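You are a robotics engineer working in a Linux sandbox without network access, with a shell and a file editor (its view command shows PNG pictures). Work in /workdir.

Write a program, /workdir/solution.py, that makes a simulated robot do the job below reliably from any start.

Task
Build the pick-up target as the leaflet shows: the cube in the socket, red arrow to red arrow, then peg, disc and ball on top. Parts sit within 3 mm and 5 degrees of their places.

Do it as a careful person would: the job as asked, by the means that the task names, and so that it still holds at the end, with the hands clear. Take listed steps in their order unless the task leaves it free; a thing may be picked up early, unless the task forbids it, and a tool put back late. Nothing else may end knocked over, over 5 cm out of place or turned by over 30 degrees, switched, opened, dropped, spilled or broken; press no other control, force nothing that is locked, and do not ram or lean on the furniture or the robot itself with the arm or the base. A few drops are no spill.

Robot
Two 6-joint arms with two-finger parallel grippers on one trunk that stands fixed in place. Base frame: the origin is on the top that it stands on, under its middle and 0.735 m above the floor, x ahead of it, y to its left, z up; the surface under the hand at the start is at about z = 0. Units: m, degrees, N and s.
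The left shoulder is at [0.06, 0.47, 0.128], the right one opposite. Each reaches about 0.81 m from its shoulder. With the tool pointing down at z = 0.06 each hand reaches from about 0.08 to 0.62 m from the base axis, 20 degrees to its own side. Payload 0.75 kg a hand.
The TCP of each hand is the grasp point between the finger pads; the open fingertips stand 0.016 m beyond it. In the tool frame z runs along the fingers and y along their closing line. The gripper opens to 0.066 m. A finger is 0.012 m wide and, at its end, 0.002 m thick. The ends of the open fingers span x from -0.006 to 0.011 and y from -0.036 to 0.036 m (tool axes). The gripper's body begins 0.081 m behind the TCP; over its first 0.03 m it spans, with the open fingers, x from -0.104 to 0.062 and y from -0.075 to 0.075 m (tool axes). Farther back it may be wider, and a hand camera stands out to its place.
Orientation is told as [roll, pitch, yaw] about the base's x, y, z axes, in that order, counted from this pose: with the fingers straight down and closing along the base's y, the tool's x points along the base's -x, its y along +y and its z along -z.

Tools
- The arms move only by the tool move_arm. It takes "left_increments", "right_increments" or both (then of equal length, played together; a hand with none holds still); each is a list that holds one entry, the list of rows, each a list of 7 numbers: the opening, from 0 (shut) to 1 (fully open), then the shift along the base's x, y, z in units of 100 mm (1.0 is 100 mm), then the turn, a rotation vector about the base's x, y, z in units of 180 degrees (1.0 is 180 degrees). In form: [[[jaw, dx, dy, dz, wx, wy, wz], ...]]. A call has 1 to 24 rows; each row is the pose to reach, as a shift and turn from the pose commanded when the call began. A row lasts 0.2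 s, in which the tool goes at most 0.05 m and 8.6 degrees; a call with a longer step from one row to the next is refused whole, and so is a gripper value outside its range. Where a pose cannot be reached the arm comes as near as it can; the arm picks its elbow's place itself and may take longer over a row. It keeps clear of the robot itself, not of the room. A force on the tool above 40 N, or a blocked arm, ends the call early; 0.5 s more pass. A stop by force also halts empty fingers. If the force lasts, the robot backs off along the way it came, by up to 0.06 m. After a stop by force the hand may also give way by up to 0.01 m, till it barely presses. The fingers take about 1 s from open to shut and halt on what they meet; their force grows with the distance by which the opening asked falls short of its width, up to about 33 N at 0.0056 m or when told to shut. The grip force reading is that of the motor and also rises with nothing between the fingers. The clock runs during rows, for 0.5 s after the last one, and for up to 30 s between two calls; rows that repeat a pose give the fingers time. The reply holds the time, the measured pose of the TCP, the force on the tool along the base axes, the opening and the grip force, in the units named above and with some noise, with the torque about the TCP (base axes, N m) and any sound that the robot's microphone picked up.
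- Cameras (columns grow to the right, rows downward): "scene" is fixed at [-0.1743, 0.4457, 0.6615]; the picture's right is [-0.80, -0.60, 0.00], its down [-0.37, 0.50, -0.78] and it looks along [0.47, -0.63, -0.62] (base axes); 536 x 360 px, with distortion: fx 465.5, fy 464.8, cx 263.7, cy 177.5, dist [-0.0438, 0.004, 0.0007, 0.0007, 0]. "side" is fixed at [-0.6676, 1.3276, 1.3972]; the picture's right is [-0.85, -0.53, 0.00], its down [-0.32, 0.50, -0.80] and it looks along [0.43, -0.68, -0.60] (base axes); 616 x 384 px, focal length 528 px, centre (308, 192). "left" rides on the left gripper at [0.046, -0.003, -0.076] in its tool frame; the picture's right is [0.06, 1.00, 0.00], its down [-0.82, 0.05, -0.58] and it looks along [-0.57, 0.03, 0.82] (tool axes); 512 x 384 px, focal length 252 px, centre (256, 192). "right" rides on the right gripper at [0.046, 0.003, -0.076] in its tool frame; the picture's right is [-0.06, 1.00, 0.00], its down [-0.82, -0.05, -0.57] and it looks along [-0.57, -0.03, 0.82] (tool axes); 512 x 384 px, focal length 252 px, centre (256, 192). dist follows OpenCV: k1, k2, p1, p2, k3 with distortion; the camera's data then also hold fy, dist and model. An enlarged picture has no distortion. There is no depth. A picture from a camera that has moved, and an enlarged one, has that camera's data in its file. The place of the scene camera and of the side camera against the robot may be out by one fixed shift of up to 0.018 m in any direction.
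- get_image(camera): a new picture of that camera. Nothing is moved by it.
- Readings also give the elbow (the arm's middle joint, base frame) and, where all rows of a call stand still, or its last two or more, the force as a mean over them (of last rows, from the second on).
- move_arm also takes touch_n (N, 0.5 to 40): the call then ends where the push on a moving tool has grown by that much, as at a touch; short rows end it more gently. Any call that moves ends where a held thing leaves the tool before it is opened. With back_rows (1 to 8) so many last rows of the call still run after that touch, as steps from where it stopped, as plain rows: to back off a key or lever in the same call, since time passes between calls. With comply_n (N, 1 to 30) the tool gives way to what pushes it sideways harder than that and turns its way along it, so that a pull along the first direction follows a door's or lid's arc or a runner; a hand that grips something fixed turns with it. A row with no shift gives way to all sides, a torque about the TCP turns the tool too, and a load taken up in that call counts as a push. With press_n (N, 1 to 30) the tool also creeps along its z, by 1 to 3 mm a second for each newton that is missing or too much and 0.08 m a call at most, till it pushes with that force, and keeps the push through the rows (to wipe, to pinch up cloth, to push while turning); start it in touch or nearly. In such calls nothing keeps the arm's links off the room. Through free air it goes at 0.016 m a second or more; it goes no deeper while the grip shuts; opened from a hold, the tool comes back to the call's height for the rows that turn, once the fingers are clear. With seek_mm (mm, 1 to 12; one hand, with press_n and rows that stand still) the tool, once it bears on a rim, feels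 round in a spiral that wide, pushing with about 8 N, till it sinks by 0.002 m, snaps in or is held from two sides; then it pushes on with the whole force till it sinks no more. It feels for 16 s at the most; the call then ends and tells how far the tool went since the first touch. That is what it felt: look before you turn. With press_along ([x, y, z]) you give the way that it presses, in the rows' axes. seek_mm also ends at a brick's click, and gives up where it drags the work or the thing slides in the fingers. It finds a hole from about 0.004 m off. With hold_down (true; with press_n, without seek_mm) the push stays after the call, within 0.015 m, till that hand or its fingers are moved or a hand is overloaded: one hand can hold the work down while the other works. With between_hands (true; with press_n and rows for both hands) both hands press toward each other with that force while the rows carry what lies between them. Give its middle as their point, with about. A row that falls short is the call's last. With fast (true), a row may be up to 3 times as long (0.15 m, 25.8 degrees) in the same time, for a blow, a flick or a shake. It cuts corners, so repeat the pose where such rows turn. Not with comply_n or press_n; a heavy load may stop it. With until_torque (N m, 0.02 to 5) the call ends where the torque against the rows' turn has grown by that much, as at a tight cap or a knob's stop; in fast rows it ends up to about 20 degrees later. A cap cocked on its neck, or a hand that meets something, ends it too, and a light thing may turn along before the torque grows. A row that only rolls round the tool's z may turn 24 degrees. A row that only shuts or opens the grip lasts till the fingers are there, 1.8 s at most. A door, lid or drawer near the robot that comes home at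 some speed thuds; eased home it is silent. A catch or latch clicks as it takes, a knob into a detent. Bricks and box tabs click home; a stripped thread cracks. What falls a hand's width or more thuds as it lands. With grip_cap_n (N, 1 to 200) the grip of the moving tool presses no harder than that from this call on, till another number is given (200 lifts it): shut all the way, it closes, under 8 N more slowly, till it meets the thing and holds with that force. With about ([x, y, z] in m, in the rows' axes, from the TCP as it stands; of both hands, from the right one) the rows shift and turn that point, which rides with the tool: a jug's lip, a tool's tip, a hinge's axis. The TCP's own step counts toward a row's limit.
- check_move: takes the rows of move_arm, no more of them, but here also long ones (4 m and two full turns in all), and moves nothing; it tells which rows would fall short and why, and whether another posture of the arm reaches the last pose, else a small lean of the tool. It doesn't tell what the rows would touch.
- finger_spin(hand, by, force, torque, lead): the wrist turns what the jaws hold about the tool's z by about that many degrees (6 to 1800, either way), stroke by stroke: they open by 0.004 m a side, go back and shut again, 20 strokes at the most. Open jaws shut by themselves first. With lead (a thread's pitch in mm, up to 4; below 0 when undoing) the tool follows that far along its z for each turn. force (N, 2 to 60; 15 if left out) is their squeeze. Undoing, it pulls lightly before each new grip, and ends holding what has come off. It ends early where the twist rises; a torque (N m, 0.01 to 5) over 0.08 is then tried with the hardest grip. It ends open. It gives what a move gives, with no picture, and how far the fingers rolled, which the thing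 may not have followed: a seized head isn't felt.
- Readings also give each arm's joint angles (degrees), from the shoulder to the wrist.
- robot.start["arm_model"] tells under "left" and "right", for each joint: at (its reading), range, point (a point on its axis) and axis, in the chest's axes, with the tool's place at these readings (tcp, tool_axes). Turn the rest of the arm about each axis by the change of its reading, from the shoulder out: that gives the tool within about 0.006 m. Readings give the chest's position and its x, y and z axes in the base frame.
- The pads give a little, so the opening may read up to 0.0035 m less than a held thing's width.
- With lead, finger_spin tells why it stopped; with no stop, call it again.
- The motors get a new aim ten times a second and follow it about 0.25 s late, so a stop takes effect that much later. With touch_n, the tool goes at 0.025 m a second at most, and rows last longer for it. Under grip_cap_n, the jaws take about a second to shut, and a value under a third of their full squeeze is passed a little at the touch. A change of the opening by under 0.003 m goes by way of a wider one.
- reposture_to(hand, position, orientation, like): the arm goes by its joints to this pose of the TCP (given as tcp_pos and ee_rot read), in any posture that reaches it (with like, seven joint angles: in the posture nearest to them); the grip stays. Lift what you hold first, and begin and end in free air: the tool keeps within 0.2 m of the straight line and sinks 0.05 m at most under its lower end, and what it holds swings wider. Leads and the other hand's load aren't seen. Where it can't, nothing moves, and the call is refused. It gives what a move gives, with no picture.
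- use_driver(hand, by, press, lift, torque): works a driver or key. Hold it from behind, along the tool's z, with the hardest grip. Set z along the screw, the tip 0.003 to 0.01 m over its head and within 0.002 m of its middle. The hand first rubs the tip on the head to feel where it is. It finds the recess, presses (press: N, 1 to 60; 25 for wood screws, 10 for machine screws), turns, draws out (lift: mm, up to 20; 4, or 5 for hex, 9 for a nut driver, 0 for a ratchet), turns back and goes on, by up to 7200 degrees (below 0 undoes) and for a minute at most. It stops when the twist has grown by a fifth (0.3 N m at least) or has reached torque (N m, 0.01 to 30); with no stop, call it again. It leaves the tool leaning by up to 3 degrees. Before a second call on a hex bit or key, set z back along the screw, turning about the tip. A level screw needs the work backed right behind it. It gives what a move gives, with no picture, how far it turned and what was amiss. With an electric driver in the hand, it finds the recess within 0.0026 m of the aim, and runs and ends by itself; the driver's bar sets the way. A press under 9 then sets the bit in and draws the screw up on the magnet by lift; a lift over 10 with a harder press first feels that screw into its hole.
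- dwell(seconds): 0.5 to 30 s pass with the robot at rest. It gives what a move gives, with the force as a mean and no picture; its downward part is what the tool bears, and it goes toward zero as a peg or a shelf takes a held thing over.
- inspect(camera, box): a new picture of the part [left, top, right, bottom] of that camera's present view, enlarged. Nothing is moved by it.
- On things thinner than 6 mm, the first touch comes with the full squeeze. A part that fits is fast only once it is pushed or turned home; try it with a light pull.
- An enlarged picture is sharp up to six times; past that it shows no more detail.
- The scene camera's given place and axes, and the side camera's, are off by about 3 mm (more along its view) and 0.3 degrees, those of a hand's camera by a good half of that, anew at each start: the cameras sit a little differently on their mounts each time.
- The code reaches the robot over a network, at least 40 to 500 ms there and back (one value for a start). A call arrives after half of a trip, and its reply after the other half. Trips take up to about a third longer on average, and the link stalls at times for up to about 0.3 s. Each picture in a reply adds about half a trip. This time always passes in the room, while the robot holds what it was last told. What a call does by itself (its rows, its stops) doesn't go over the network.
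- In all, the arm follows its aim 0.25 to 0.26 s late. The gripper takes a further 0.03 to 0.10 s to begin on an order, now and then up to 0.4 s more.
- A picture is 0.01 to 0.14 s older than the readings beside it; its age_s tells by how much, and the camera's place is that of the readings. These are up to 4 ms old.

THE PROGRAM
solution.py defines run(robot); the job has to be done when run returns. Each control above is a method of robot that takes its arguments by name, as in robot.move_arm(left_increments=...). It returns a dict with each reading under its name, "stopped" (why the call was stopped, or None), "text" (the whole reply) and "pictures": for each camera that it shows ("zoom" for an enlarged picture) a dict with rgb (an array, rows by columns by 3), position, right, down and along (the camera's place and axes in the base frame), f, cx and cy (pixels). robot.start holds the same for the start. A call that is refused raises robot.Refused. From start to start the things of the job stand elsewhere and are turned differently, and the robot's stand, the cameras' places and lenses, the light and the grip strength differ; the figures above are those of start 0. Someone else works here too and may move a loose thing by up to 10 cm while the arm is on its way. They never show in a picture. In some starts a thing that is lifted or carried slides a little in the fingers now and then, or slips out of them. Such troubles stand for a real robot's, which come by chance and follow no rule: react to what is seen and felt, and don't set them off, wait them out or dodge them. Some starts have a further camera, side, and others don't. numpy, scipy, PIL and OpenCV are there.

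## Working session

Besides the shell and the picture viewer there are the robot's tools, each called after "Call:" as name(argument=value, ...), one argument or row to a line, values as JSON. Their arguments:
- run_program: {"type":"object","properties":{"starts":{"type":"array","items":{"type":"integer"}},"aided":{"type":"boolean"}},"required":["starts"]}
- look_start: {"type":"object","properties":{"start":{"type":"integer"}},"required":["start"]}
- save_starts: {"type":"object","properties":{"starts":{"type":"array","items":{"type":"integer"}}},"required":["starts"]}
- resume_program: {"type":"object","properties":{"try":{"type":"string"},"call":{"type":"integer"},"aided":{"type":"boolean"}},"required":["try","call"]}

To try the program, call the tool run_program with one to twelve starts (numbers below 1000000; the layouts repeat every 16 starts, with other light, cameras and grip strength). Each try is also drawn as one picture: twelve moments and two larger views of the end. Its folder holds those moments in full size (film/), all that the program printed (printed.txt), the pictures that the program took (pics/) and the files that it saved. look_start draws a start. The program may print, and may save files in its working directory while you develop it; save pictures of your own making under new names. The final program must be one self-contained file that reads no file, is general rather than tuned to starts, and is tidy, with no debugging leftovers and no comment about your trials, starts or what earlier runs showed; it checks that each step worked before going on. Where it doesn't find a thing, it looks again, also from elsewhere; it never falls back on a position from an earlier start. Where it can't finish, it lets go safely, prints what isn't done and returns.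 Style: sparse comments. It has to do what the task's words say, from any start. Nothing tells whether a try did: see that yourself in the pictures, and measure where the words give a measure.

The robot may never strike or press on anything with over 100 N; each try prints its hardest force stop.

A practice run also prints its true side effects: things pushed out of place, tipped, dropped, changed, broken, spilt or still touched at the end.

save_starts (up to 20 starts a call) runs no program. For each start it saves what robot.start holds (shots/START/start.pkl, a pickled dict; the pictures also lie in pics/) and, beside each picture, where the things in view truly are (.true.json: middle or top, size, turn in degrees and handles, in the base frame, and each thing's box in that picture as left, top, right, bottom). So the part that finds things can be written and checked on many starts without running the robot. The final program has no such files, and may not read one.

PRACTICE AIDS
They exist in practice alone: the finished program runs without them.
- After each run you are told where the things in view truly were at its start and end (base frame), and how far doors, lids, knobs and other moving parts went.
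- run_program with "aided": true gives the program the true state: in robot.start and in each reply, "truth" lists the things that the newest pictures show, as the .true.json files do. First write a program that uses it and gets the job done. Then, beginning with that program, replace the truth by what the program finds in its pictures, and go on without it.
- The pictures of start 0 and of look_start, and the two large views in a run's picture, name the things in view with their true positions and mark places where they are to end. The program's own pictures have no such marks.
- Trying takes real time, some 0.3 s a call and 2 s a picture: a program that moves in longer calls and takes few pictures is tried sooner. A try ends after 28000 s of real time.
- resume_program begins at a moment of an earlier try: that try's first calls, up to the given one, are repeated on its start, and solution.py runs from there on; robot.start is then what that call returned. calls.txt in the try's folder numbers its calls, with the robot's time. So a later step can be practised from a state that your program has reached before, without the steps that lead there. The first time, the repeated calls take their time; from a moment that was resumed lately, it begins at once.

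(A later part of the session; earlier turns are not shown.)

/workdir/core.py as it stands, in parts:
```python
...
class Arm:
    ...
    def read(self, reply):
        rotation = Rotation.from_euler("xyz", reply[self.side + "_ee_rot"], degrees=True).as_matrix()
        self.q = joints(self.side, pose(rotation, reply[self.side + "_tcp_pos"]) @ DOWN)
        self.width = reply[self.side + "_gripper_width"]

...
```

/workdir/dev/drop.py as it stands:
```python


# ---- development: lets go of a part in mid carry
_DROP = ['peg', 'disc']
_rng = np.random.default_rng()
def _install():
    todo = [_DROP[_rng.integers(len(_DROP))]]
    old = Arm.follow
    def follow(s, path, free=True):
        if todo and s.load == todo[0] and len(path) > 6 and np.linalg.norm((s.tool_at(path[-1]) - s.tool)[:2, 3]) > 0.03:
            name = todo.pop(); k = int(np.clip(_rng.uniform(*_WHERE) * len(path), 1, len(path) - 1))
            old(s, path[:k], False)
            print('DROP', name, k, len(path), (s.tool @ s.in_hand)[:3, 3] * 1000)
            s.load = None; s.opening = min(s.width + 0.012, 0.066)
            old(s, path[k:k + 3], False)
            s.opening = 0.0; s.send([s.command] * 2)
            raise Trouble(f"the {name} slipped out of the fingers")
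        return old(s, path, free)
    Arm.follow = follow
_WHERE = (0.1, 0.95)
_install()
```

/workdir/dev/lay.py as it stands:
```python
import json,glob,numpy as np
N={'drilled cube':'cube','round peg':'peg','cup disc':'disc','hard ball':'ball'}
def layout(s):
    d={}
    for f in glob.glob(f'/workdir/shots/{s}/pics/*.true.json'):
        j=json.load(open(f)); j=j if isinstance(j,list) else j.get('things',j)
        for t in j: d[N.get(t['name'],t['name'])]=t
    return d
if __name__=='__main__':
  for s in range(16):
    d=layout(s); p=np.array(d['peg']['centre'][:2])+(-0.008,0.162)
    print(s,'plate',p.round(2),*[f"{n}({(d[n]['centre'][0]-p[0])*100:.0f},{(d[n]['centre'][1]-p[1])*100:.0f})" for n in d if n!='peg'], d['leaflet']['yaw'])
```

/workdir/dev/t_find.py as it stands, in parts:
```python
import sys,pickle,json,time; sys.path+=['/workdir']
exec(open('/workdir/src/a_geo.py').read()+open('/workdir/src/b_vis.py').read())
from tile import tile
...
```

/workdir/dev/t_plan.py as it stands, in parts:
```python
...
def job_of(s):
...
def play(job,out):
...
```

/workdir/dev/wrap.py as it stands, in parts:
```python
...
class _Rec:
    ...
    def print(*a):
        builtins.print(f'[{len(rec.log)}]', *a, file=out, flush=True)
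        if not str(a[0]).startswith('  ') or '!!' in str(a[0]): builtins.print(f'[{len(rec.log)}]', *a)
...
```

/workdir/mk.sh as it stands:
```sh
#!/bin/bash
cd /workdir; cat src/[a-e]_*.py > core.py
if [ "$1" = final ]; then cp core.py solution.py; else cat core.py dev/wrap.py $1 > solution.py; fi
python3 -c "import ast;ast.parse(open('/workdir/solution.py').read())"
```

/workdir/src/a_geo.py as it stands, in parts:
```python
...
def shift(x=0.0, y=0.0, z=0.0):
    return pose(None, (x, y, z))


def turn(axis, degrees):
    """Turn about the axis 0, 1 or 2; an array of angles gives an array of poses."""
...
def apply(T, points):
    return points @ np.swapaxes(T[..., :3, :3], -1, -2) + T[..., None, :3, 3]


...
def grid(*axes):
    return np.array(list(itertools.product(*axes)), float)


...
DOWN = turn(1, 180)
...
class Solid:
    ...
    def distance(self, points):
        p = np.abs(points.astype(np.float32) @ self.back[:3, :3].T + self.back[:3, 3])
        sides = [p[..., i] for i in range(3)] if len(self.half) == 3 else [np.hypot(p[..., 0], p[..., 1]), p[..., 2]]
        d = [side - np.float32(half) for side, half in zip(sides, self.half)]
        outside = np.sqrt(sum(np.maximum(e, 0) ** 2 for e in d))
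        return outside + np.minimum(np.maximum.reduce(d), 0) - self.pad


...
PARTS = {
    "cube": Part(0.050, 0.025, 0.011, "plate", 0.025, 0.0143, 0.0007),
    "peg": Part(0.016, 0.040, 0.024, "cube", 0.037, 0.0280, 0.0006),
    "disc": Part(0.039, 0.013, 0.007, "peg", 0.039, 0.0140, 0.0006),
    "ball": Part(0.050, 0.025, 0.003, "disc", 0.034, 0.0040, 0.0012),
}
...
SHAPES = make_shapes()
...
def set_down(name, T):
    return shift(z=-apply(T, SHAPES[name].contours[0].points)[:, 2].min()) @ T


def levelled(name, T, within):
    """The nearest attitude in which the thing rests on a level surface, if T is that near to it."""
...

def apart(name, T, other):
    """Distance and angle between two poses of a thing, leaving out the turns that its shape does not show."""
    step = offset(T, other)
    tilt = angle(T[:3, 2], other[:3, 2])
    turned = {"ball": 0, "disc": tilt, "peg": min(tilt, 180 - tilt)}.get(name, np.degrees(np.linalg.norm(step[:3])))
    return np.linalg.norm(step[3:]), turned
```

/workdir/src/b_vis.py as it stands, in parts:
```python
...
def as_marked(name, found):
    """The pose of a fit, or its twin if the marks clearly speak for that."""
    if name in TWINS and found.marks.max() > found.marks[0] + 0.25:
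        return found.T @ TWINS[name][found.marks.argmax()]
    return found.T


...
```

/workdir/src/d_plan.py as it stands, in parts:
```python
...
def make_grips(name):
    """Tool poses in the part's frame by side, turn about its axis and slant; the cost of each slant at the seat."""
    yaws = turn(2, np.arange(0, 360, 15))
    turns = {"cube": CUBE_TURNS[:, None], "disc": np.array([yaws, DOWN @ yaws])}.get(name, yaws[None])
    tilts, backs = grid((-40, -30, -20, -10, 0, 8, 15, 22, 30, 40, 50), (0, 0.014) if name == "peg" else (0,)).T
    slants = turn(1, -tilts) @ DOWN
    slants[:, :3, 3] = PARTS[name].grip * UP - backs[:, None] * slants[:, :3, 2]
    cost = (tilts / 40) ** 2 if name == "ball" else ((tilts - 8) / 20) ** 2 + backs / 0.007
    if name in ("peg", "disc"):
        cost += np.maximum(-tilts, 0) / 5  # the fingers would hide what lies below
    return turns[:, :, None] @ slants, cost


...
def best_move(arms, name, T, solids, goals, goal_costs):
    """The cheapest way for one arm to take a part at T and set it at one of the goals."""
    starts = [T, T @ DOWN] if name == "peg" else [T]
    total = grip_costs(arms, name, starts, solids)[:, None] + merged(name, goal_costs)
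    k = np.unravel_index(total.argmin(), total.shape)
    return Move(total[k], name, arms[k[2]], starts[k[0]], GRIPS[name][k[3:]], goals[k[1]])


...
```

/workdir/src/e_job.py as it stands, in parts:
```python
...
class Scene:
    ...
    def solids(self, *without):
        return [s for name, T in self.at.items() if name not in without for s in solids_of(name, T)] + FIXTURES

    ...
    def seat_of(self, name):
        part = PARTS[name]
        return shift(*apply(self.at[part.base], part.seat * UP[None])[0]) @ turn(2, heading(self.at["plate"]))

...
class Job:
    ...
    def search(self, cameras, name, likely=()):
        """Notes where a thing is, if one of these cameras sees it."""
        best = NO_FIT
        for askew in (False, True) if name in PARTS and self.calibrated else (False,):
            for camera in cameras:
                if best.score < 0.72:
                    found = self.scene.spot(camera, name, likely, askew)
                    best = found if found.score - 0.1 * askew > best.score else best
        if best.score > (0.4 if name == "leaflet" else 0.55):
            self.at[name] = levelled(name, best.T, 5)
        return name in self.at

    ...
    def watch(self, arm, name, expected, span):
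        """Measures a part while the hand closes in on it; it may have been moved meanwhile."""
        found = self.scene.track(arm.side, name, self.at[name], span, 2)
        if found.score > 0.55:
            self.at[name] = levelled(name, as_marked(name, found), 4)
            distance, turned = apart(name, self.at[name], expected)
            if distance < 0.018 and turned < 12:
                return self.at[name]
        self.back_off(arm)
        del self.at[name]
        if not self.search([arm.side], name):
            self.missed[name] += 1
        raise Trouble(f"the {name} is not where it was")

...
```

View /workdir/runs/019_start62/film.png

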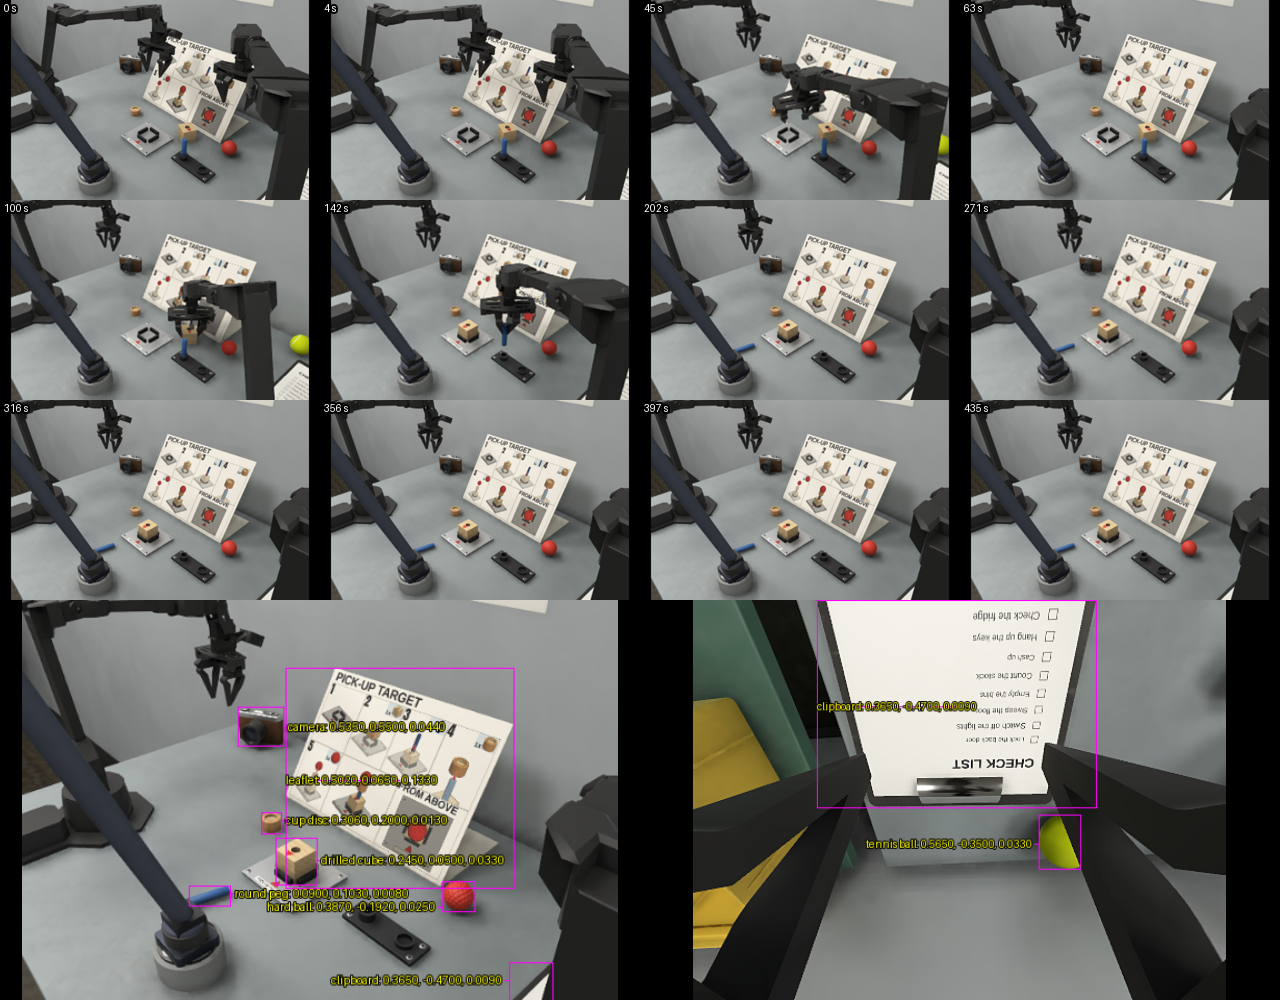

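```bash
cd /workdir && awk -F'[][]' '$2>=113 && $2<=135' runs/019_start62/detail.txt | grep -E "peg" | cut -c1-170; echo; awk -F'[][]' '$2>=108 && $2<=203' runs/019_start54/detail.txt | grep -E "peg|straight" | cut -c1-170; echo;  awk -F'[][]' '$2>=100 && $2<=140' runs/019_start60/detail.txt | grep -E "peg|straight" | cut -c1-170; cat dev/t_plan.py
```

```text
[113] DROP peg 10 11 [245.83  48.45 124.33]
[115] The peg slipped out of the fingers; looking again
[124]   spot scene peg (False,) 0.93 seen 0.32 marks - [ 87.97 100.48   9.41] tilt 90.0 hd 125.8 | true [ 90. 103.   8.] tilt 90 yaw 75.0
[125] No way is found to take the peg; looking again
[131]   spot scene peg (False,) 0.91 seen 0.32 marks - [ 88.03 100.59   9.3 ] tilt 90.0 hd 136.6 | true [ 90. 103.   8.] tilt 90 yaw 75.0
[132] No way is found to take the peg; looking again

[108] DROP peg 2 11 [ 204.65 -232.18  115.09]
[110] The peg slipped out of the fingers; looking again
[117]   spot scene peg (False,) 0.95 seen 1.00 marks - [ 239.3  -199.77   13.06] tilt 89.6 hd 108.2 | true [ 242. -200.   12.] tilt 83 yaw 14.0
[140]   track scene peg 0.96 seen 1.00 marks - [ 238.7  -199.94   13.18] tilt 89.5 hd -85.5 | true [ 242. -200.   12.] tilt 83 yaw 13.0
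[141] plan peg right cost 12.1 tilt 42 to [150.    60.34  40.  ] tilt 0.0 hd 0.0
[143]   track right peg 0.93 seen 0.92 marks - [ 237.81 -198.87   12.12] tilt 95.8 hd 104.9 | true [ 242. -200.   12.] tilt 83 yaw 13.0
[143] The right arm cannot go straight to its aim; looking again
[148]   track scene peg 0.93 seen 1.00 marks - [ 237.73 -200.62   14.27] tilt 95.6 hd -79.2 | true [ 242. -200.   12.] tilt 83 yaw 13.0
[149] No way is found to take the peg; looking again
[154]   spot scene peg (False,) 0.93 seen 1.00 marks - [ 239.21 -199.74   12.66] tilt 89.5 hd 101.0 | true [ 242. -200.   12.] tilt 83 yaw 13.0
[155] plan peg right cost 12.5 tilt 42 to [150.    60.34  40.  ] tilt 0.0 hd 0.0
[157]   track right peg 0.98 seen 0.93 marks - [ 237.82 -198.78   12.59] tilt 97.3 hd 101.7 | true [ 242. -200.   12.] tilt 83 yaw 13.0
[157] The right arm cannot go straight to its aim; looking again
[162]   track scene peg 0.93 seen 1.00 marks - [ 236.96 -200.96   15.12] tilt 97.3 hd -77.7 | true [ 242. -200.   12.] tilt 83 yaw 13.0
[163] No way is found to take the peg; looking again
[168]   spot left peg (False,) 0.86 seen 0.73 marks - [ 237.59 -196.92   10.62] tilt 90.0 hd 133.6 | true [ 242. -200.   12.] tilt 83 yaw 13.0
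[169] plan peg right cost 14.6 tilt 40 to [150.    60.34  40.  ] tilt 0.0 hd 0.0
[172]   track right peg 0.88 seen 0.93 marks - [ 237.55 -196.34   11.79] tilt 94.0 hd 101.4 | true [ 242. -200.   12.] tilt 83 yaw 13.0
[172] The right arm cannot go straight to its aim; looking again
[177]   track scene peg 0.91 seen 1.00 marks - [ 238.75 -199.94   13.11] tilt 90.6 hd -85.9 | true [ 242. -200.   12.] tilt 83 yaw 13.0
[178] plan peg right cost 13.5 tilt 40 to [150.    60.34  40.  ] tilt 0.0 hd 0.0
[180]   track right peg 0.90 seen 0.92 marks - [ 237.33 -196.44   11.91] tilt 94.2 hd -78.6 | true [ 242. -200.   12.] tilt 83 yaw 13.0
[182]   track right peg 0.89 seen 0.94 marks - [ 237.71 -196.97   12.61] tilt 95.2 hd -81.3 | true [ 242. -200.   12.] tilt 83 yaw 13.0
[184]   track right peg 0.98 seen 0.92 marks - [ 238.23 -199.3    13.88] tilt 97.1 hd -72.9 | true [ 242. -200.   12.] tilt 83 yaw 13.0
[188]   load peg 0.95 w 0.0146 in [19.06 -0.85 30.18] [-49.74  -0.31] [ 237.27 -198.83   70.32] tilt 96.6 hd -75.7 | true [ 242. -200.   69.] tilt 84 yaw 13.0
[191]   load peg 0.98 w 0.0146 in [18.56  0.98 29.89] [-50.43  -0.33] [149.35  55.78  96.23] tilt 1.2 hd -15.5 | true [153.  55.  96.] tilt 179 yaw -116.0
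[194]   pressed n 2 0.4 [0.7 2.9 7.4] peg off [ -60.12 -142.47]
[202]   track scene peg 0.96 seen 1.00 marks - [149.27  59.84  41.27] tilt 0.5 hd -15.4 | true [153.  59.  40.] tilt 180 yaw -116.0
[203] plan peg right cost 0.0 tilt 8 

[100] DROP peg 4 12 [ 289.82 -203.45  118.02]
[102] The peg slipped out of the fingers; looking again
[108]   spot scene peg (False,) 0.18 seen 0.85 marks - [ 248.96 -103.42   69.77] tilt 1.4 hd 2.7 | true [ 146. -290.    8.] tilt 90 yaw 53.0
[111]   spot side peg (False,) 0.94 seen 1.00 marks - [ 144.35 -298.18    3.15] tilt 90.5 hd -40.4 | true [ 146. -290.    8.] tilt 90 yaw 53.0
[112] No way is found to take the peg; looking again
[116]   spot scene peg (False,) 0.21 seen 0.88 marks - [ 249.13 -103.42   69.53] tilt 1.2 hd -0.2 | true [ 146. -290.    8.] tilt 90 yaw 53.0
[119]   spot side peg (False,) 0.93 seen 1.00 marks - [ 144.44 -298.42    2.99] tilt 90.5 hd -40.8 | true [ 146. -290.    8.] tilt 90 yaw 53.0
[120] No way is found to take the peg; looking again
[126]   spot left peg (False,) 0.38 seen 0.79 marks - [ 320.73 -212.83    8.03] tilt 90.0 hd 179.7 | true [ 146. -290.    8.] tilt 90 yaw 53.0
[129]   spot left peg (True,) 0.34 seen 1.00 marks - [ 300.11 -181.79   30.48] tilt 58.0 hd -19.7 | true [ 146. -290.    8.] tilt 90 yaw 53.0
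[134]   spot right peg (False,) 0.98 seen 1.00 marks - [ 140.56 -288.41   10.08] tilt 90.2 hd -31.1 | true [ 146. -290.    8.] tilt 90 yaw 53.0
[135] plan peg right cost 5.1 tilt 40 to [ 210.   -240.15   40.  ] tilt 0.0 hd 0.0
[137]   track right peg 0.98 seen 1.00 marks - [ 137.48 -286.74    7.77] tilt 91.6 hd -170.5 | true [ 146. -290.    8.] tilt 90 yaw 53.0
[139]   track right peg 0.92 seen 0.94 marks - [ 136.99 -286.92    6.97] tilt 88.6 hd -39.2 | true [ 146. -290.    8.] tilt 90 yaw 53.0
import sys,pickle,json,time; sys.path+=['/workdir','/workdir/dev']
from core import *
import core
from lay import layout
np.set_printoptions(precision=0,suppress=True,linewidth=150)
class Fake:
    class Refused(Exception): pass
    def __init__(s,d): s.start=d
    def get_image(s,camera): return dict(pictures={camera:s.start['pictures'][camera]})
    def inspect(s,camera,box):
        return dict(pictures=dict(zoom=s.start['pictures'][camera]))
def job_of(s):
    d=pickle.load(open(f'/workdir/shots/{s}/start.pkl','rb')); job=Job(Fake(d)); L=layout(s)
    try: at=pickle.load(open(f'/workdir/shots/{s}/at.pkl','rb'))
    except Exception:
        for n in ('leaflet','plate','ball','peg','cube','disc'):
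            f=job.scene.spot('scene',n)
            if f.T is not None: job.at[n]=levelled(n,f.T,9)
        job.at['plate']=shift(*job.at['plate'][:3,3])
        job.find_holder(); at=dict(job.at)
        c=np.median([np.array(L[n]['centre'])-at[n][:3,3] for n in ('cube','disc','ball') if n in at],0)
        at={n:shift(*c)@T for n,T in at.items()}
        for n in PARTS: at[n]=shift(*L[n]['centre'])@turn(2,L[n]['yaw']+90)
        at['plate'][2,3]=0.008; at['leaflet'][2,3]=0
        if 'holder' in at: at['holder'][:3,3]=at['peg'][:3,3]*(1,1,0)
        pickle.dump(at,open(f'/workdir/shots/{s}/at.pkl','wb'))
    job.at.update(at); job.calibrated=True
    for side,arm in job.arms.items(): arm.q=arm.joints_for(shift(0.38,shoulder_of(side)[1],0.2)@DOWN)
    return job
def play(job,out):
    for _ in range(12):
        if job.next_part() is None: break
        try:
            m=job.plan(); arm=m.arm; q0=arm.q; job.at[m.name]=m.start
            arm.opening=opening_for(m.name); arm.width=arm.opening
            n1=len(route(arm,arm.joints_for(m.start@m.grip@shift(z=-APPROACH)),job.obstacles()))
            del job.at[m.name]; arm.load=m.name; arm.in_hand=inverse(m.grip); arm.width=PARTS[m.name].width; arm.opening=0
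            arm.q=arm.joints_for(shift(z=rise_for(m.name))@m.start@m.grip)
            goal,stand=job.choose_stand(arm,[job.scene.seat_of(m.name) if m.goal is None else m.goal])
            n2=len(route(arm,arm.joints_for(shift(z=rise_for(m.name))@stand),job.obstacles()))
            job.at[m.name]=levelled(m.name,stand@arm.in_hand,5); arm.load=None; arm.width=arm.opening=opening_for(m.name)
            arm.q=arm.joints_for(stand@shift(z=-0.06)); n3=len(route(arm,q0,job.obstacles())); arm.q=q0
            q=arm.joints_for(stand)
            out.append(f"{m.name}-{arm.side[0]} {m.cost:.1f} t{angle((m.start@m.grip)[:3,2],-UP):.0f}/{angle(stand[:3,2],-UP):.0f} e{q[2]:.0f} r{n1},{n2},{n3}"+('' if m.goal is None else f" ->{goal[:2,3]*100}z{goal[2,2]:.0f}"))
            if m.goal is None: job.built.append(m.name)
        except Trouble as t: out.append('TROUBLE '+str(t)); break
if __name__=='__main__':
  for s in map(int,sys.argv[1:]):
    job=job_of(s); t0=time.time(); out=[]
    rel={n:((job.at[n]-job.at['plate'])[:3,3]*100).round() for n in PARTS}
    print(s,'plate',job.at['plate'][:2,3]*100,round(heading(job.at['plate'])),'holder' in job.at,*[f'{n}{v}' for n,v in rel.items()])
    play(job,out); print('    ',' | '.join(out),f'{time.time()-t0:.0f}s',flush=True)
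```

```bash
cd /workdir && python3 - <<'E'
p='src/d_plan.py'; s=open(p).read()
s=s.replace("""    tilts, backs = grid((-40, -30, -20, -10, 0, 8, 15, 22, 30, 40, 50), (0, 0.014) if name == "peg" else (0,)).T
""","""    tilts = (-40, -30, -20, -10, 0, 8, 15, 22, 30, 40, 50) + ((70, 90) if name in ("peg", "disc") else ())
    tilts, backs = grid(tilts, (0, 0.014) if name == "peg" else (0,)).T
""")
s=s.replace("""starts = [T, T @ DOWN] if name == "peg" else [T]""","""starts = [T, T @ turn(0, 180)] if name == "peg" else [T]""")
open(p,'w').write(s)
p='src/a_geo.py'; s=open(p).read()
s=s.replace("""def apart(name, T, other):""","""def at_rest(name, T):
    \"\"\"A measured pose of a loose part, levelled and no lower than the bench allows.\"\"\"
    T = levelled(name, T, 4)
    return max(T, set_down(name, T), key=lambda option: option[2, 3])


def apart(name, T, other):""")
open(p,'w').write(s)
p='src/e_job.py'; s=open(p).read()
s=s.replace("""            self.at[name] = levelled(name, best.T, 5)
""","""            self.at[name] = at_rest(name, best.T) if name in PARTS else levelled(name, best.T, 5)
""")
s=s.replace("""levelled(name, as_marked(name, found), 4)""","""at_rest(name, as_marked(name, found))""")
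open(p,'w').write(s)
E
./mk.sh dev/drop.py
cat > dev/t_lying.py <<'E'
import sys; sys.path+=['/workdir','/workdir/dev']
from t_plan import *
name=sys.argv[1]; rng=np.random.default_rng(int(sys.argv[2]))
for it in range(int(sys.argv[3])):
    s=int(rng.integers(16)); job=job_of(s)
    for n in PARTS:
        if n==name: break
        job.at[n]=job.scene.seat_of(n); job.built.append(n)
    if name!='ball' and np.linalg.norm((job.at['ball']-job.at['plate'])[:2,3])<0.1: job.at['ball']=shift(0.15,0.35,0.025)
    while True:
        xy=job.at['plate'][:2,3]+rng.uniform((-0.22,-0.25),(0.12,0.25))
        R=turn(2,rng.uniform(0,360))@(turn(1,90) if name=='peg' or rng.random()<0.5 else DOWN)
        T=levelled(name,set_down(name,shift(*xy)@R),5)
        pts=apply(T,SHAPES[name].contours[0].points)
        if min(sd.distance(pts).min() for sd in job.scene.solids(name))>0.002: break
    if it==0 and name=='peg': T=levelled(name,set_down(name,shift(0.09,0.103)@turn(2,165)@turn(1,90)),5)
    job.at[name]=T; out=[]; t0=time.time()
    job.next_part=lambda j=job: name if name not in j.built else None
    play(job,out)
    print(s,'plate',job.at['plate'][:2,3]*100,'at',T[:3,3]*100,'ax',T[:3,2]*10,'|',' | '.join(o.split(' e')[0] for o in out),f'{time.time()-t0:.0f}s',flush=True)
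E
timeout 550 python3 dev/t_lying.py peg 1 30
```

```text
7 plate [20.  5.] at [ 9. 10.  1.] ax [-10.   3.   0.] | peg-l 9.2 t0/0 | peg-l 4.9 t40/50 | peg-l 0.0 t8/8 6s
8 plate [25. -5.] at [13. -9.  1.] ax [ 5. -9.  0.] | peg-r 8.5 t40/50 | peg-l 0.1 t8/8 5s
4 plate [25. -5.] at [ 21. -28.   1.] ax [  0. -10.   0.] | TROUBLE no way is found to take the peg 4s
6 plate [ 20. -10.] at [  8. -12.   1.] ax [7. 7. 0.] | peg-r 7.2 t40/50 | peg-r 0.0 t8/8 5s
6 plate [ 20. -10.] at [  5. -22.   1.] ax [  0. -10.   0.] | peg-r 8.8 t0/0 | peg-r 5.3 t40/50 | peg-r 0.0 t8/8 9s
6 plate [ 20. -10.] at [  7. -10.   1.] ax [10. -1.  0.] | peg-r 9.0 t0/0 | peg-r 5.3 t40/50 | peg-r 0.0 t8/8 9s
11 plate [ 25. -10.] at [ 8. 14.  1.] ax [-10.  -1.   0.] | peg-l 5.5 t40/50 | peg-r 0.0 t8/8 5s
15 plate [30. 10.] at [12. 16.  1.] ax [  2. -10.   0.] | peg-l 6.2 t40/50 | peg-l 0.0 t8/8 5s
5 plate [25. -5.] at [ 18. -27.   1.] ax [-6. -8.  0.] | peg-r 6.6 t40/50 | peg-l 0.1 t8/8 7s
9 plate [30. -0.] at [37.  4.  1.] ax [-1. 10.  0.] | TROUBLE no way is found to take the peg 6s
5 plate [25. -5.] at [ 8. 11.  1.] ax [-4. -9.  0.] | peg-l 8.2 t40/50 | peg-l 0.1 t8/8 5s
13 plate [25. 10.] at [29. -5.  1.] ax [ 3. -9.  0.] | TROUBLE no way is found to take the peg 2s
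5 plate [25. -5.] at [ 5. 13.  1.] ax [ 6. -8.  0.] | peg-l 7.0 t40/50 | peg-l 0.1 t8/8 5s
3 plate [34. -4.] at [42. -6.  1.] ax [-2. 10.  0.] | TROUBLE no way is found to take the peg 2s
14 plate [25.  5.] at [25. 16.  1.] ax [ 5. -9.  0.] | peg-l 8.5 t0/0 | peg-l 4.9 t40/50 | peg-l 0.0 t8/8 8s
0 plate [24. -5.] at [ 12. -19.   1.] ax [-6. -8.  0.] | peg-r 7.8 t40/50 | peg-r 0.0 t8/8 6s
13 plate [25. 10.] at [ 3. 19.  1.] ax [ 9. -5.  0.] | peg-l 6.0 t40/50 | peg-l 0.0 t8/8 4s
12 plate [ 29. -10.] at [35.  9.  1.] ax [-5. -8.  0.] | peg-l 9.3 t20/20 | peg-l 5.3 t40/50 | peg-r 0.1 t8/8 11s
4 plate [25. -5.] at [ 5. 12.  1.] ax [5. 9. 0.] | peg-l 7.9 t40/50 | peg-l 0.1 t8/8 5s
3 plate [34. -4.] at [ 18. -10.   1.] ax [10.  0.  0.] | peg-r 8.5 t0/0 | peg-r 4.9 t40/50 | peg-r 0.0 t8/8 6s
10 plate [20. -5.] at [ 12. -25.   1.] ax [-7. -7.  0.] | peg-r 8.2 t0/0 | peg-r 4.7 t40/50 | peg-l 0.0 t8/8 6s
4 plate [25. -5.] at [16.  7.  1.] ax [-6. -8.  0.] | peg-l 6.6 t40/50 | peg-l 0.1 t8/8 5s
2 plate [24. -5.] at [32.  2.  1.] ax [ 4. -9.  0.] | peg-r 9.4 t0/0 | peg-r 5.0 t40/50 | peg-r 0.0 t8/8 5s
6 plate [ 20. -10.] at [ 9. -8.  1.] ax [3. 9. 0.] | peg-r 9.8 t20/20 | peg-r 5.3 t40/50 | peg-r 0.0 t8/8 8s
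12 plate [ 29. -10.] at [ 16. -22.   1.] ax [9. 4. 0.] | peg-r 6.7 t40/50 | peg-r 0.0 t8/8 3s
15 plate [30. 10.] at [16. 23.  1.] ax [-3. -9.  0.] | peg-l 6.0 t40/50 | peg-l 0.0 t8/8 4s
12 plate [ 29. -10.] at [ 20. -30.   1.] ax [ 3. 10.  0.] | peg-r 8.4 t0/0 | peg-r 4.9 t40/50 | peg-r 0.0 t8/8 4s
2 plate [24. -5.] at [ 12. -14.   1.] ax [-4.  9.  0.] | peg-r 7.5 t40/50 | peg-r 0.0 t8/8 2s
14 plate [25.  5.] at [36. 19.  1.] ax [  3. -10.   0.] | disc-l 0.5 t0/0 | peg-l 7.3 t40/50 | peg-r 0.1 t8/8 7s
9 plate [30. -0.] at [ 25. -15.   1.] ax [7. 7. 0.] | peg-r 9.0 t0/0 | peg-r 4.9 t40/50 | peg-r 0.0 t8/8 11s
```

```bash
cd /workdir && timeout 400 python3 dev/t_lying.py disc 2 24 | cut -c1-200; sed -i "s/^_DROP = .*/_DROP = ['peg']/" dev/drop.py; ./mk.sh dev/drop.py
```

```text
13 plate [25. 10.] at [13. 26.  1.] ax [  0.   0. -10.] | disc-l 11.2 t40/50 | disc-l 6.0 t50/40 | disc-l 0.3 t0/0 7s
4 plate [25. -5.] at [20. 15.  2.] ax [  2. -10.   0.] | disc-l 9.3 t0/0 | disc-l 5.3 t40/50 | disc-l 0.5 t8/8 4s
14 plate [25.  5.] at [19. 15.  2.] ax [8. 6. 0.] | TROUBLE no way is found to take the disc 1s
14 plate [25.  5.] at [10. 24.  1.] ax [ -0.  -0. -10.] | disc-l 11.0 t40/50 | disc-l 5.7 t40/50 | disc-l 0.3 t0/0 3s
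9 plate [30. -0.] at [23. 19.  1.] ax [ -0.  -0. -10.] | disc-l 11.2 t50/40 | disc-l 5.6 t50/40 | disc-l 0.4 t8/8 6s
10 plate [20. -5.] at [15.  5.  1.] ax [ -0.   0. -10.] | disc-l 14.3 t40/50 | disc-l 6.0 t40/50 | disc-l 0.4 t8/8 4s
0 plate [24. -5.] at [  6. -28.   2.] ax [ -3. -10.   0.] | disc-r 9.6 t0/0 | disc-r 5.3 t50/40 | disc-r 0.3 t0/0 6s
3 plate [34. -4.] at [43. 12.  1.] ax [ -0.   0. -10.] | disc-l 12.1 t50/40 | disc-l 6.0 t50/40 | disc-r 0.4 t8/8 3s
12 plate [ 29. -10.] at [13. -5.  2.] ax [8. 7. 0.] | disc-l 6.4 t40/50 | disc-r 0.4 t8/8 2s
9 plate [30. -0.] at [ 36. -20.   2.] ax [-10.   3.   0.] | disc-r 9.5 t0/0 | disc-r 5.2 t40/50 | disc-r 0.4 t8/8 7s
9 plate [30. -0.] at [25. 22.  1.] ax [  0.  -0. -10.] | disc-l 11.2 t50/40 | disc-l 5.8 t40/50 | disc-l 0.4 t8/8 6s
9 plate [30. -0.] at [39. 14.  2.] ax [10.  1.  0.] | disc-l 10.1 t0/0 | disc-l 5.3 t40/50 | disc-l 0.4 t8/8 6s
7 plate [20.  5.] at [ 26. -14.   1.] ax [  0.   0. -10.] | disc-r 12.0 t40/50 | disc-r 6.2 t40/50 | disc-r 0.4 t8/8 6s
0 plate [24. -5.] at [15. -3.  2.] ax [10.  0.  0.] | TROUBLE no way is found to take the disc 3s
15 plate [30. 10.] at [23.  0.  2.] ax [-8. -7.  0.] | disc-l 7.0 t40/50 | disc-l 0.3 t0/0 2s
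3 plate [34. -4.] at [43. 19.  2.] ax [9. 4. 0.] | disc-l 6.6 t40/50 | disc-r 0.4 t8/8 2s
15 plate [30. 10.] at [30. 30.  1.] ax [  0.  -0. -10.] | disc-l 11.4 t50/40 | disc-l 5.7 t40/50 | disc-l 0.3 t0/0 4s
9 plate [30. -0.] at [10. 24.  2.] ax [-8. -7.  0.] | disc-l 5.4 t40/50 | disc-l 0.4 t8/8 3s
1 plate [20.  0.] at [31.  6.  2.] ax [10. -2.  0.] | disc-l 10.0 t0/0 | disc-l 5.3 t40/50 | disc-l 0.3 t0/0 5s
4 plate [25. -5.] at [ 21. -15.   2.] ax [8. 6. 0.] | disc-r 10.6 t0/0 | disc-r 5.1 t40/50 | disc-r 0.3 t0/0 4s
0 plate [24. -5.] at [11.  2.  1.] ax [ -0.   0. -10.] | disc-l 12.7 t40/50 | disc-l 6.0 t40/50 | disc-l 0.4 t8/8 8s
14 plate [25.  5.] at [26. 24.  2.] ax [ 1. 10.  0.] | disc-l 7.1 t40/50 | disc-l 0.3 t0/0 2s
14 plate [25.  5.] at [22. 28.  1.] ax [ -0.  -0. -10.] | disc-l 11.0 t40/50 | disc-l 5.7 t40/50 | disc-l 0.3 t0/0 3s
6 plate [ 20. -10.] at [ 31. -21.   2.] ax [-1. 10.  0.] | disc-r 17.1 t0/0 | disc-r 5.7 t50/40 | disc-r 0.3 t0/0 4s
```

Call:
run_program(
  starts=[54,62,64,65,66,67,68,69],
  aided=true,
)

```text
start 54: the program ran to its end; ended at 446 s after 324 calls; force stops 0; side effects: none; picture: runs/020_start54/film.png
truly, at the start (base frame, m): drilled cube middle [0.274, 0.252, 0.025], turned 66.0 degrees; round peg middle [0.205, -0.262, 0.048], turned 90.0 degrees; cup disc middle [0.272, -0.206, 0.013], turned -20.0 degrees; hard ball middle [0.173, -0.188, 0.025], turned 11.0 degrees; camera middle [0.485, 0.4, 0.044], turned -65.0 degrees; leaflet middle [0.441, -0.18, 0.133], turned -92.0 degrees; tennis ball middle [0.515, -0.5, 0.033], turned -90.0 degrees; clipboard middle [0.315, -0.62, 0.009], turned -93.0 degrees
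truly, at the end (base frame, m): drilled cube middle [0.196, -0.099, 0.033], turned -90.0 degrees; round peg middle [0.195, -0.099, 0.07], turned -102.0 degrees; cup disc middle [0.195, -0.099, 0.109], turned -96.0 degrees; hard ball middle [0.195, -0.099, 0.143], turned -47.0 degrees; camera middle [0.485, 0.4, 0.044], turned -65.0 degrees; tennis ball middle [0.515, -0.5, 0.033], turned -90.0 degrees; clipboard middle [0.315, -0.62, 0.009], turned -93.0 degrees; leaflet middle [0.441, -0.18, 0.133], turned -92.0 degrees
[58] plan cube left cost 0.6 tilt 8 
[62] The cube is not where it was; looking again
[67] plan cube left cost 0.6 tilt 8 
[96] lower cube [ 0.52 -1.95  1.6 ] [-2.8 13.   4.4]
[103] lower cube [ 0.58 -0.63 -0.03] [-3.6 13.5  3.5]
[126] plan peg right cost 0.0 tilt 8 
[138] DROP peg 1 11 [ 205.98 -246.95  112.16]
[140] The peg slipped out of the fingers; looking again
[148] No way is found to take the peg; looking again
[154] No way is found to take the peg; looking again
[160] plan disc right cost 1.3 tilt 0 to [ 110.   -279.29   13.  ] tilt 0.0 hd 0.0
[184] plan peg right cost 13.4 tilt 15 to [150.    60.71   8.  ] tilt 90.0 hd 30.0
[209] plan peg left cost 5.9 tilt 40 to [150.    60.71  40.  ] tilt 0.0 hd 0.0
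[233] plan peg right cost 0.0 tilt 8 
[265] plan disc right cost 0.3 tilt 0 
[297] plan ball right cost 0.4 tilt 8 
[324] Cube, peg, disc and ball sit in their places.
[324] cpu 38 sim 445.6

start 62: the program ran to its end; ended at 338 s after 248 calls; force stops 0; side effects: none; picture: runs/020_start62/film.png
truly, at the start (base frame, m): drilled cube middle [0.345, -0.045, 0.025], turned -25.0 degrees; round peg middle [0.255, -0.112, 0.048], turned 90.0 degrees; cup disc middle [0.306, 0.2, 0.013], turned 46.0 degrees; hard ball middle [0.387, -0.192, 0.025], turned -60.0 degrees; leaflet middle [0.502, 0.065, 0.133], turned -90.0 degrees; tennis ball middle [0.565, -0.35, 0.033], turned -90.0 degrees; clipboard middle [0.365, -0.47, 0.009], turned -93.0 degrees
truly, at the end (base frame, m): drilled cube middle [0.245, 0.05, 0.033], turned -90.0 degrees; round peg middle [0.245, 0.05, 0.07], turned -119.0 degrees; cup disc middle [0.245, 0.05, 0.109], turned 36.0 degrees; hard ball middle [0.245, 0.05, 0.143], turned -58.0 degrees; clipboard middle [0.365, -0.47, 0.009], turned -93.0 degrees; camera middle [0.535, 0.55, 0.044], turned -65.0 degrees; tennis ball middle [0.565, -0.35, 0.033], turned -90.0 degrees; leaflet middle [0.502, 0.065, 0.133], turned -90.0 degrees
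[53] plan cube right cost 0.2 tilt 8 
[84] plan peg right cost 0.1 tilt 8 
[94] DROP peg 3 11 [257.89 -58.19 117.83]
[96] The peg slipped out of the fingers; looking again
[104] plan peg right cost 8.7 tilt 0 to [ 150.   -230.35    8.  ] tilt 90.0 hd 90.0
[126] plan peg right cost 4.8 tilt 40 to [ 190.   -250.35   40.  ] tilt 0.0 hd 0.0
[130] The peg is not where it was; looking again
[135] plan peg right cost 5.3 tilt 40 to [ 170.   -250.35   40.  ] tilt 0.0 hd 0.0
[159] plan peg right cost 0.1 tilt 8 
[190] plan disc left cost 0.0 tilt 8 
[220] plan ball right cost 0.5 tilt 0 
[248] Cube, peg, disc and ball sit in their places.
[248] cpu 29 sim 338.1

start 64: the program ran to its end; ended at 332 s after 229 calls; force stops 0; side effects: none; picture: runs/020_start64/film.png
truly, at the start (base frame, m): drilled cube middle [0.341, -0.151, 0.025], turned 102.0 degrees; round peg middle [0.255, -0.212, 0.048], turned 90.0 degrees; cup disc middle [0.126, 0.076, 0.013], turned 90.0 degrees; hard ball middle [0.258, -0.153, 0.025], turned -176.0 degrees; leaflet middle [0.496, -0.056, 0.133], turned -93.0 degrees; tennis ball middle [0.565, -0.45, 0.033], turned -90.0 degrees; clipboard middle [0.365, -0.57, 0.009], turned -93.0 degrees
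truly, at the end (base frame, m): drilled cube middle [0.245, -0.05, 0.033], turned -90.0 degrees; round peg middle [0.245, -0.05, 0.07], turned -177.0 degrees; cup disc middle [0.245, -0.05, 0.109], turned 112.0 degrees; hard ball middle [0.245, -0.05, 0.143], turned 37.0 degrees; clipboard middle [0.365, -0.57, 0.009], turned -93.0 degrees; camera middle [0.535, 0.45, 0.044], turned -65.0 degrees; tennis ball middle [0.565, -0.45, 0.033], turned -90.0 degrees; leaflet middle [0.496, -0.056, 0.133], turned -93.0 degrees
[55] plan cube right cost 0.4 tilt 8 
[86] plan peg right cost 0.0 tilt 8 
[97] DROP peg 5 13 [ 188.94 -168.7   128.96]
[98]    !! None ['heard: thud']
[99] The peg slipped out of the fingers; looking again
[109] plan peg right cost 7.4 tilt 40 to [330.   202.03  40.  ] tilt 0.0 hd 0.0
[138] plan peg left cost 0.1 tilt 8 
[169] plan disc left cost 0.2 tilt 15 
[199] plan ball right cost 0.6 tilt 15 
[229] Cube, peg, disc and ball sit in their places.
[229] cpu 20 sim 331.7

start 65: the program ran to its end; ended at 341 s after 218 calls; force stops 0; side effects: none; picture: runs/020_start65/film.png
truly, at the start (base frame, m): drilled cube middle [0.16, 0.293, 0.025], turned -87.0 degrees; round peg middle [0.205, -0.162, 0.048], turned 90.0 degrees; cup disc middle [0.165, 0.143, 0.013], turned 131.0 degrees; hard ball middle [0.226, -0.066, 0.033], turned 145.0 degrees; leaflet middle [0.437, -0.08, 0.133], turned -94.0 degrees; camera middle [0.485, 0.5, 0.044], turned -65.0 degrees
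truly, at the end (base frame, m): drilled cube middle [0.195, 0.0, 0.033], turned -90.0 degrees; round peg middle [0.195, 0.0, 0.07], turned 162.0 degrees; cup disc middle [0.195, 0.0, 0.109], turned 122.0 degrees; hard ball middle [0.195, 0.0, 0.143], turned 145.0 degrees; camera middle [0.485, 0.5, 0.044], turned -65.0 degrees; clipboard middle [0.315, -0.52, 0.009], turned -93.0 degrees; tennis ball middle [0.515, -0.4, 0.033], turned -90.0 degrees; leaflet middle [0.437, -0.08, 0.133], turned -94.0 degrees
[54] plan cube left cost 0.1 tilt 8 
[83] plan peg right cost 0.0 tilt 8 
[94] DROP peg 10 11 [194.54  -0.49 121.28]
[95]    !! None ['heard: thud']
[96] The peg slipped out of the fingers; looking again
[104] plan peg right cost 5.4 tilt 40 to [310.   218.13  40.  ] tilt 0.0 hd 0.0
[131] plan peg left cost 0.0 tilt 8 
[160] plan disc left cost 0.0 tilt 8 
[191] plan ball right cost 0.5 tilt 22 
[218] Cube, peg, disc and ball sit in their places.
[218] cpu 22 sim 340.4

start 66: the program ran to its end; ended at 325 s after 242 calls; force stops 0; side effects: none; picture: runs/020_start66/film.png
truly, at the start (base frame, m): drilled cube middle [0.314, 0.329, 0.025], turned 127.0 degrees; round peg middle [0.255, -0.212, 0.048], turned 90.0 degrees; cup disc middle [0.135, 0.183, 0.013], turned -22.0 degrees; hard ball middle [0.333, -0.235, 0.025], turned -139.0 degrees; leaflet middle [0.466, 0.058, 0.133], turned -89.0 degrees; camera middle [0.535, 0.45, 0.044], turned -65.0 degrees; tennis ball middle [0.565, -0.45, 0.033], turned -90.0 degrees
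truly, at the end (base frame, m): drilled cube middle [0.245, -0.05, 0.033], turned -90.0 degrees; round peg middle [0.245, -0.05, 0.07], turned 77.0 degrees; cup disc middle [0.246, -0.051, 0.109], turned -26.0 degrees; hard ball middle [0.246, -0.051, 0.143], turned -109.0 degrees; clipboard middle [0.365, -0.57, 0.009], turned -93.0 degrees; camera middle [0.535, 0.45, 0.044], turned -65.0 degrees; tennis ball middle [0.565, -0.45, 0.033], turned -90.0 degrees; leaflet middle [0.466, 0.058, 0.133], turned -89.0 degrees
[58] plan cube left cost 0.6 tilt 8 
[93] plan peg right cost 0.1 tilt 8 
[104] DROP peg 6 11 [ 230.69 -111.87  123.75]
[106] The peg slipped out of the fingers; looking again
[114] plan peg right cost 5.8 tilt 40 to [230.   231.14  40.  ] tilt 0.0 hd 0.0
[139] plan peg left cost 0.1 tilt 8 
[179] plan disc left cost 0.1 tilt 8 
[213] plan ball right cost 0.3 tilt 8 
[242] Cube, peg, disc and ball sit in their places.
[242] cpu 18 sim 324.6

start 67: the program ran to its end; ended at 360 s after 287 calls; force stops 0; side effects: none; picture: runs/020_start67/film.png
truly, at the start (base frame, m): drilled cube middle [0.18, -0.083, 0.025], turned -178.0 degrees; round peg middle [0.355, -0.212, 0.048], turned 90.0 degrees; cup disc middle [0.516, 0.295, 0.013], turned 172.0 degrees; hard ball middle [0.326, 0.005, 0.033], turned -158.0 degrees; leaflet middle [0.574, -0.143, 0.133], turned -79.0 degrees; tennis ball middle [0.665, -0.45, 0.033], turned -90.0 degrees; clipboard middle [0.465, -0.57, 0.009], turned -93.0 degrees
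truly, at the end (base frame, m): drilled cube middle [0.345, -0.05, 0.033], turned -90.0 degrees; round peg middle [0.345, -0.05, 0.07], turned 119.0 degrees; cup disc middle [0.346, -0.051, 0.109], turned 126.0 degrees; hard ball middle [0.346, -0.051, 0.143], turned -158.0 degrees; clipboard middle [0.465, -0.57, 0.009], turned -93.0 degrees; camera middle [0.635, 0.45, 0.044], turned -65.0 degrees; tennis ball middle [0.665, -0.45, 0.033], turned -90.0 degrees; leaflet middle [0.574, -0.143, 0.133], turned -79.0 degrees
[65] plan cube right cost 0.2 tilt 8 
[82] lower cube [1.01 1.97 1.43] [-7.8 -9.3  5.8]
[89] lower cube [1.21 0.61 0.22] [-7.4 -9.9  6. ]
[109] plan peg right cost 0.0 tilt 8 
[120] DROP peg 5 12 [ 337.3 -139.   117.8]
[122] The peg slipped out of the fingers; looking again
[131] plan peg right cost 8.6 tilt 0 to [ 130.   -211.49    8.  ] tilt 90.0 hd 90.0
[155] plan peg right cost 4.9 tilt 40 to [ 130.   -211.49   40.  ] tilt 0.0 hd 0.0
[179] plan peg right cost 0.0 tilt 8 
[211] plan disc left cost 0.6 tilt 22 
[244] plan ball left cost 2.3 tilt 30 
[253] The ball is not where it was; looking again
[256] plan ball left cost 1.0 tilt 22 
[287] Cube, peg, disc and ball sit in their places.
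[287] cpu 27 sim 359.7

start 68: the program ran to its end; ended at 569 s after 314 calls; force stops 0; side effects: none; picture: runs/020_start68/film.png
truly, at the start (base frame, m): drilled cube middle [0.135, -0.026, 0.025], turned -139.0 degrees; round peg middle [0.255, -0.212, 0.048], turned 90.0 degrees; cup disc middle [0.273, -0.139, 0.013], turned -78.0 degrees; hard ball middle [0.327, -0.009, 0.025], turned -14.0 degrees; leaflet middle [0.5, -0.064, 0.133], turned -94.0 degrees
truly, at the end (base frame, m): drilled cube middle [0.245, -0.05, 0.033], turned -90.0 degrees; round peg middle [0.245, -0.05, 0.07], turned 27.0 degrees; cup disc middle [0.245, -0.05, 0.109], turned -85.0 degrees; hard ball middle [0.245, -0.05, 0.143], turned -13.0 degrees; camera middle [0.535, 0.45, 0.044], turned -65.0 degrees; clipboard middle [0.365, -0.57, 0.009], turned -93.0 degrees; tennis ball middle [0.565, -0.45, 0.033], turned -90.0 degrees; leaflet middle [0.5, -0.064, 0.133], turned -94.0 degrees
[53] plan cube left cost 0.1 tilt 8 
[95] plan peg right cost 0.0 tilt 8 
[106] DROP peg 3 11 [ 263.35 -162.72  118.82]
[108] The peg slipped out of the fingers; looking again
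[116] No way is found to take the peg; looking again
[122] No way is found to take the peg; looking again
[128] No way is found to take the peg; looking again
[135] No way is found to take the peg; looking again
[141] No way is found to take the peg; looking again
[147] plan peg right cost 16.4 tilt 15 to [ 110.   -269.12    8.  ] tilt 90.0 hd 60.0
[159] The peg is not where it was; looking again
[165] plan peg right cost 13.5 tilt 25 to [ 110.   -269.12    8.  ] tilt 90.0 hd 60.0
[190] plan peg right cost 4.8 tilt 40 to [ 170.   -289.12   40.  ] tilt 0.0 hd 0.0
[214] plan peg right cost 0.0 tilt 8 
[248] plan disc right cost 0.2 tilt 8 
[283] plan ball right cost 0.3 tilt 0 
[314] Cube, peg, disc and ball sit in their places.
[314] cpu 59 sim 567.6

start 69: the program ran to its end; ended at 565 s after 463 calls; force stops 0; side effects: none; picture: runs/020_start69/film.png
truly, at the start (base frame, m): drilled cube middle [0.284, 0.254, 0.025], turned 102.0 degrees; round peg middle [0.255, -0.212, 0.048], turned 90.0 degrees; cup disc middle [0.129, -0.065, 0.013], turned 157.0 degrees; hard ball middle [0.187, -0.337, 0.025], turned -62.0 degrees; leaflet middle [0.429, -0.13, 0.133], turned -80.0 degrees; tennis ball middle [0.565, -0.45, 0.033], turned -90.0 degrees; clipboard middle [0.365, -0.57, 0.009], turned -93.0 degrees
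truly, at the end (base frame, m): drilled cube middle [0.245, -0.05, 0.033], turned -90.0 degrees; round peg middle [0.245, -0.05, 0.07], turned 118.0 degrees; cup disc middle [0.245, -0.05, 0.109], turned 143.0 degrees; hard ball middle [0.245, -0.05, 0.143], turned -32.0 degrees; clipboard middle [0.365, -0.57, 0.009], turned -93.0 degrees; camera middle [0.535, 0.45, 0.044], turned -65.0 degrees; tennis ball middle [0.565, -0.45, 0.033], turned -90.0 degrees; leaflet middle [0.429, -0.13, 0.133], turned -80.0 degrees
[63] plan cube left cost 0.5 tilt 8 
[95] plan peg right cost 0.0 tilt 8 
[107] DROP peg 5 11 [ 239.24 -129.65  122.42]
[109] The peg slipped out of the fingers; looking again
[118] No way is found to take the peg; looking again
[125] No way is found to take the peg; looking again
[133] plan peg right cost 12.9 tilt 15 to [ 110.   -271.67    8.  ] tilt 90.0 hd 60.0
[142]    !! stopped in row 3 (right hand): the held thing left the tool; the commanded pose is now the measured one []
[142] The peg slipped out of the fingers; looking again
[151] plan peg right cost 13.3 tilt 15 to [ 110.   -271.67    8.  ] tilt 90.0 hd 60.0
[160] The fingers did not close on the peg; looking again
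[169] No way is found to take the peg; looking again
[176] No way is found to take the peg; looking again
[188] plan peg right cost 10.5 tilt 0 to [ 110.   -271.67    8.  ] tilt 90.0 hd 60.0
[197] The fingers did not close on the peg; looking again
[206] No way is found to take the peg; looking again
[213] No way is found to take the peg; looking again
[221] plan peg right cost 12.6 tilt 15 to [ 110.   -271.67    8.  ] tilt 90.0 hd 60.0
[229] The fingers did not close on the peg; looking again
[238] No way is found to take the peg; looking again
[245] No way is found to take the peg; looking again
[253] plan peg right cost 13.0 tilt 15 to [ 110.   -271.67    8.  ] tilt 90.0 hd 60.0
[261] The fingers did not close on the peg; looking again
[270] No way is found to take the peg; looking again
[277] plan peg right cost 13.4 tilt 15 to [ 110.   -271.67    8.  ] tilt 90.0 hd 60.0
[284] The fingers did not close on the peg; looking again
[293] plan peg right cost 13.5 tilt 15 to [ 110.   -271.67    8.  ] tilt 90.0 hd 60.0
[300] The fingers did not close on the peg; looking again
[309] plan peg right cost 13.4 tilt 15 to [ 110.   -271.67    8.  ] tilt 90.0 hd 60.0
[319]    !! stopped in row 7 (right hand): the held thing left the tool; the commanded pose is now the measured one []
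[319] The peg slipped out of the fingers; looking again
[328] plan peg right cost 6.9 tilt 40 to [ 110.   -271.67   40.  ] tilt 0.0 hd 0.0
[359] plan peg right cost 0.0 tilt 8 
[391] plan disc right cost 0.1 tilt 8 
[413] lower disc [1.21 2.18 1.21] [-2.8 -5.5  5.8]
[432] plan ball right cost 0.2 tilt 0 
[463] Cube, peg, disc and ball sit in their places.
[463] cpu 85 sim 565.0
```

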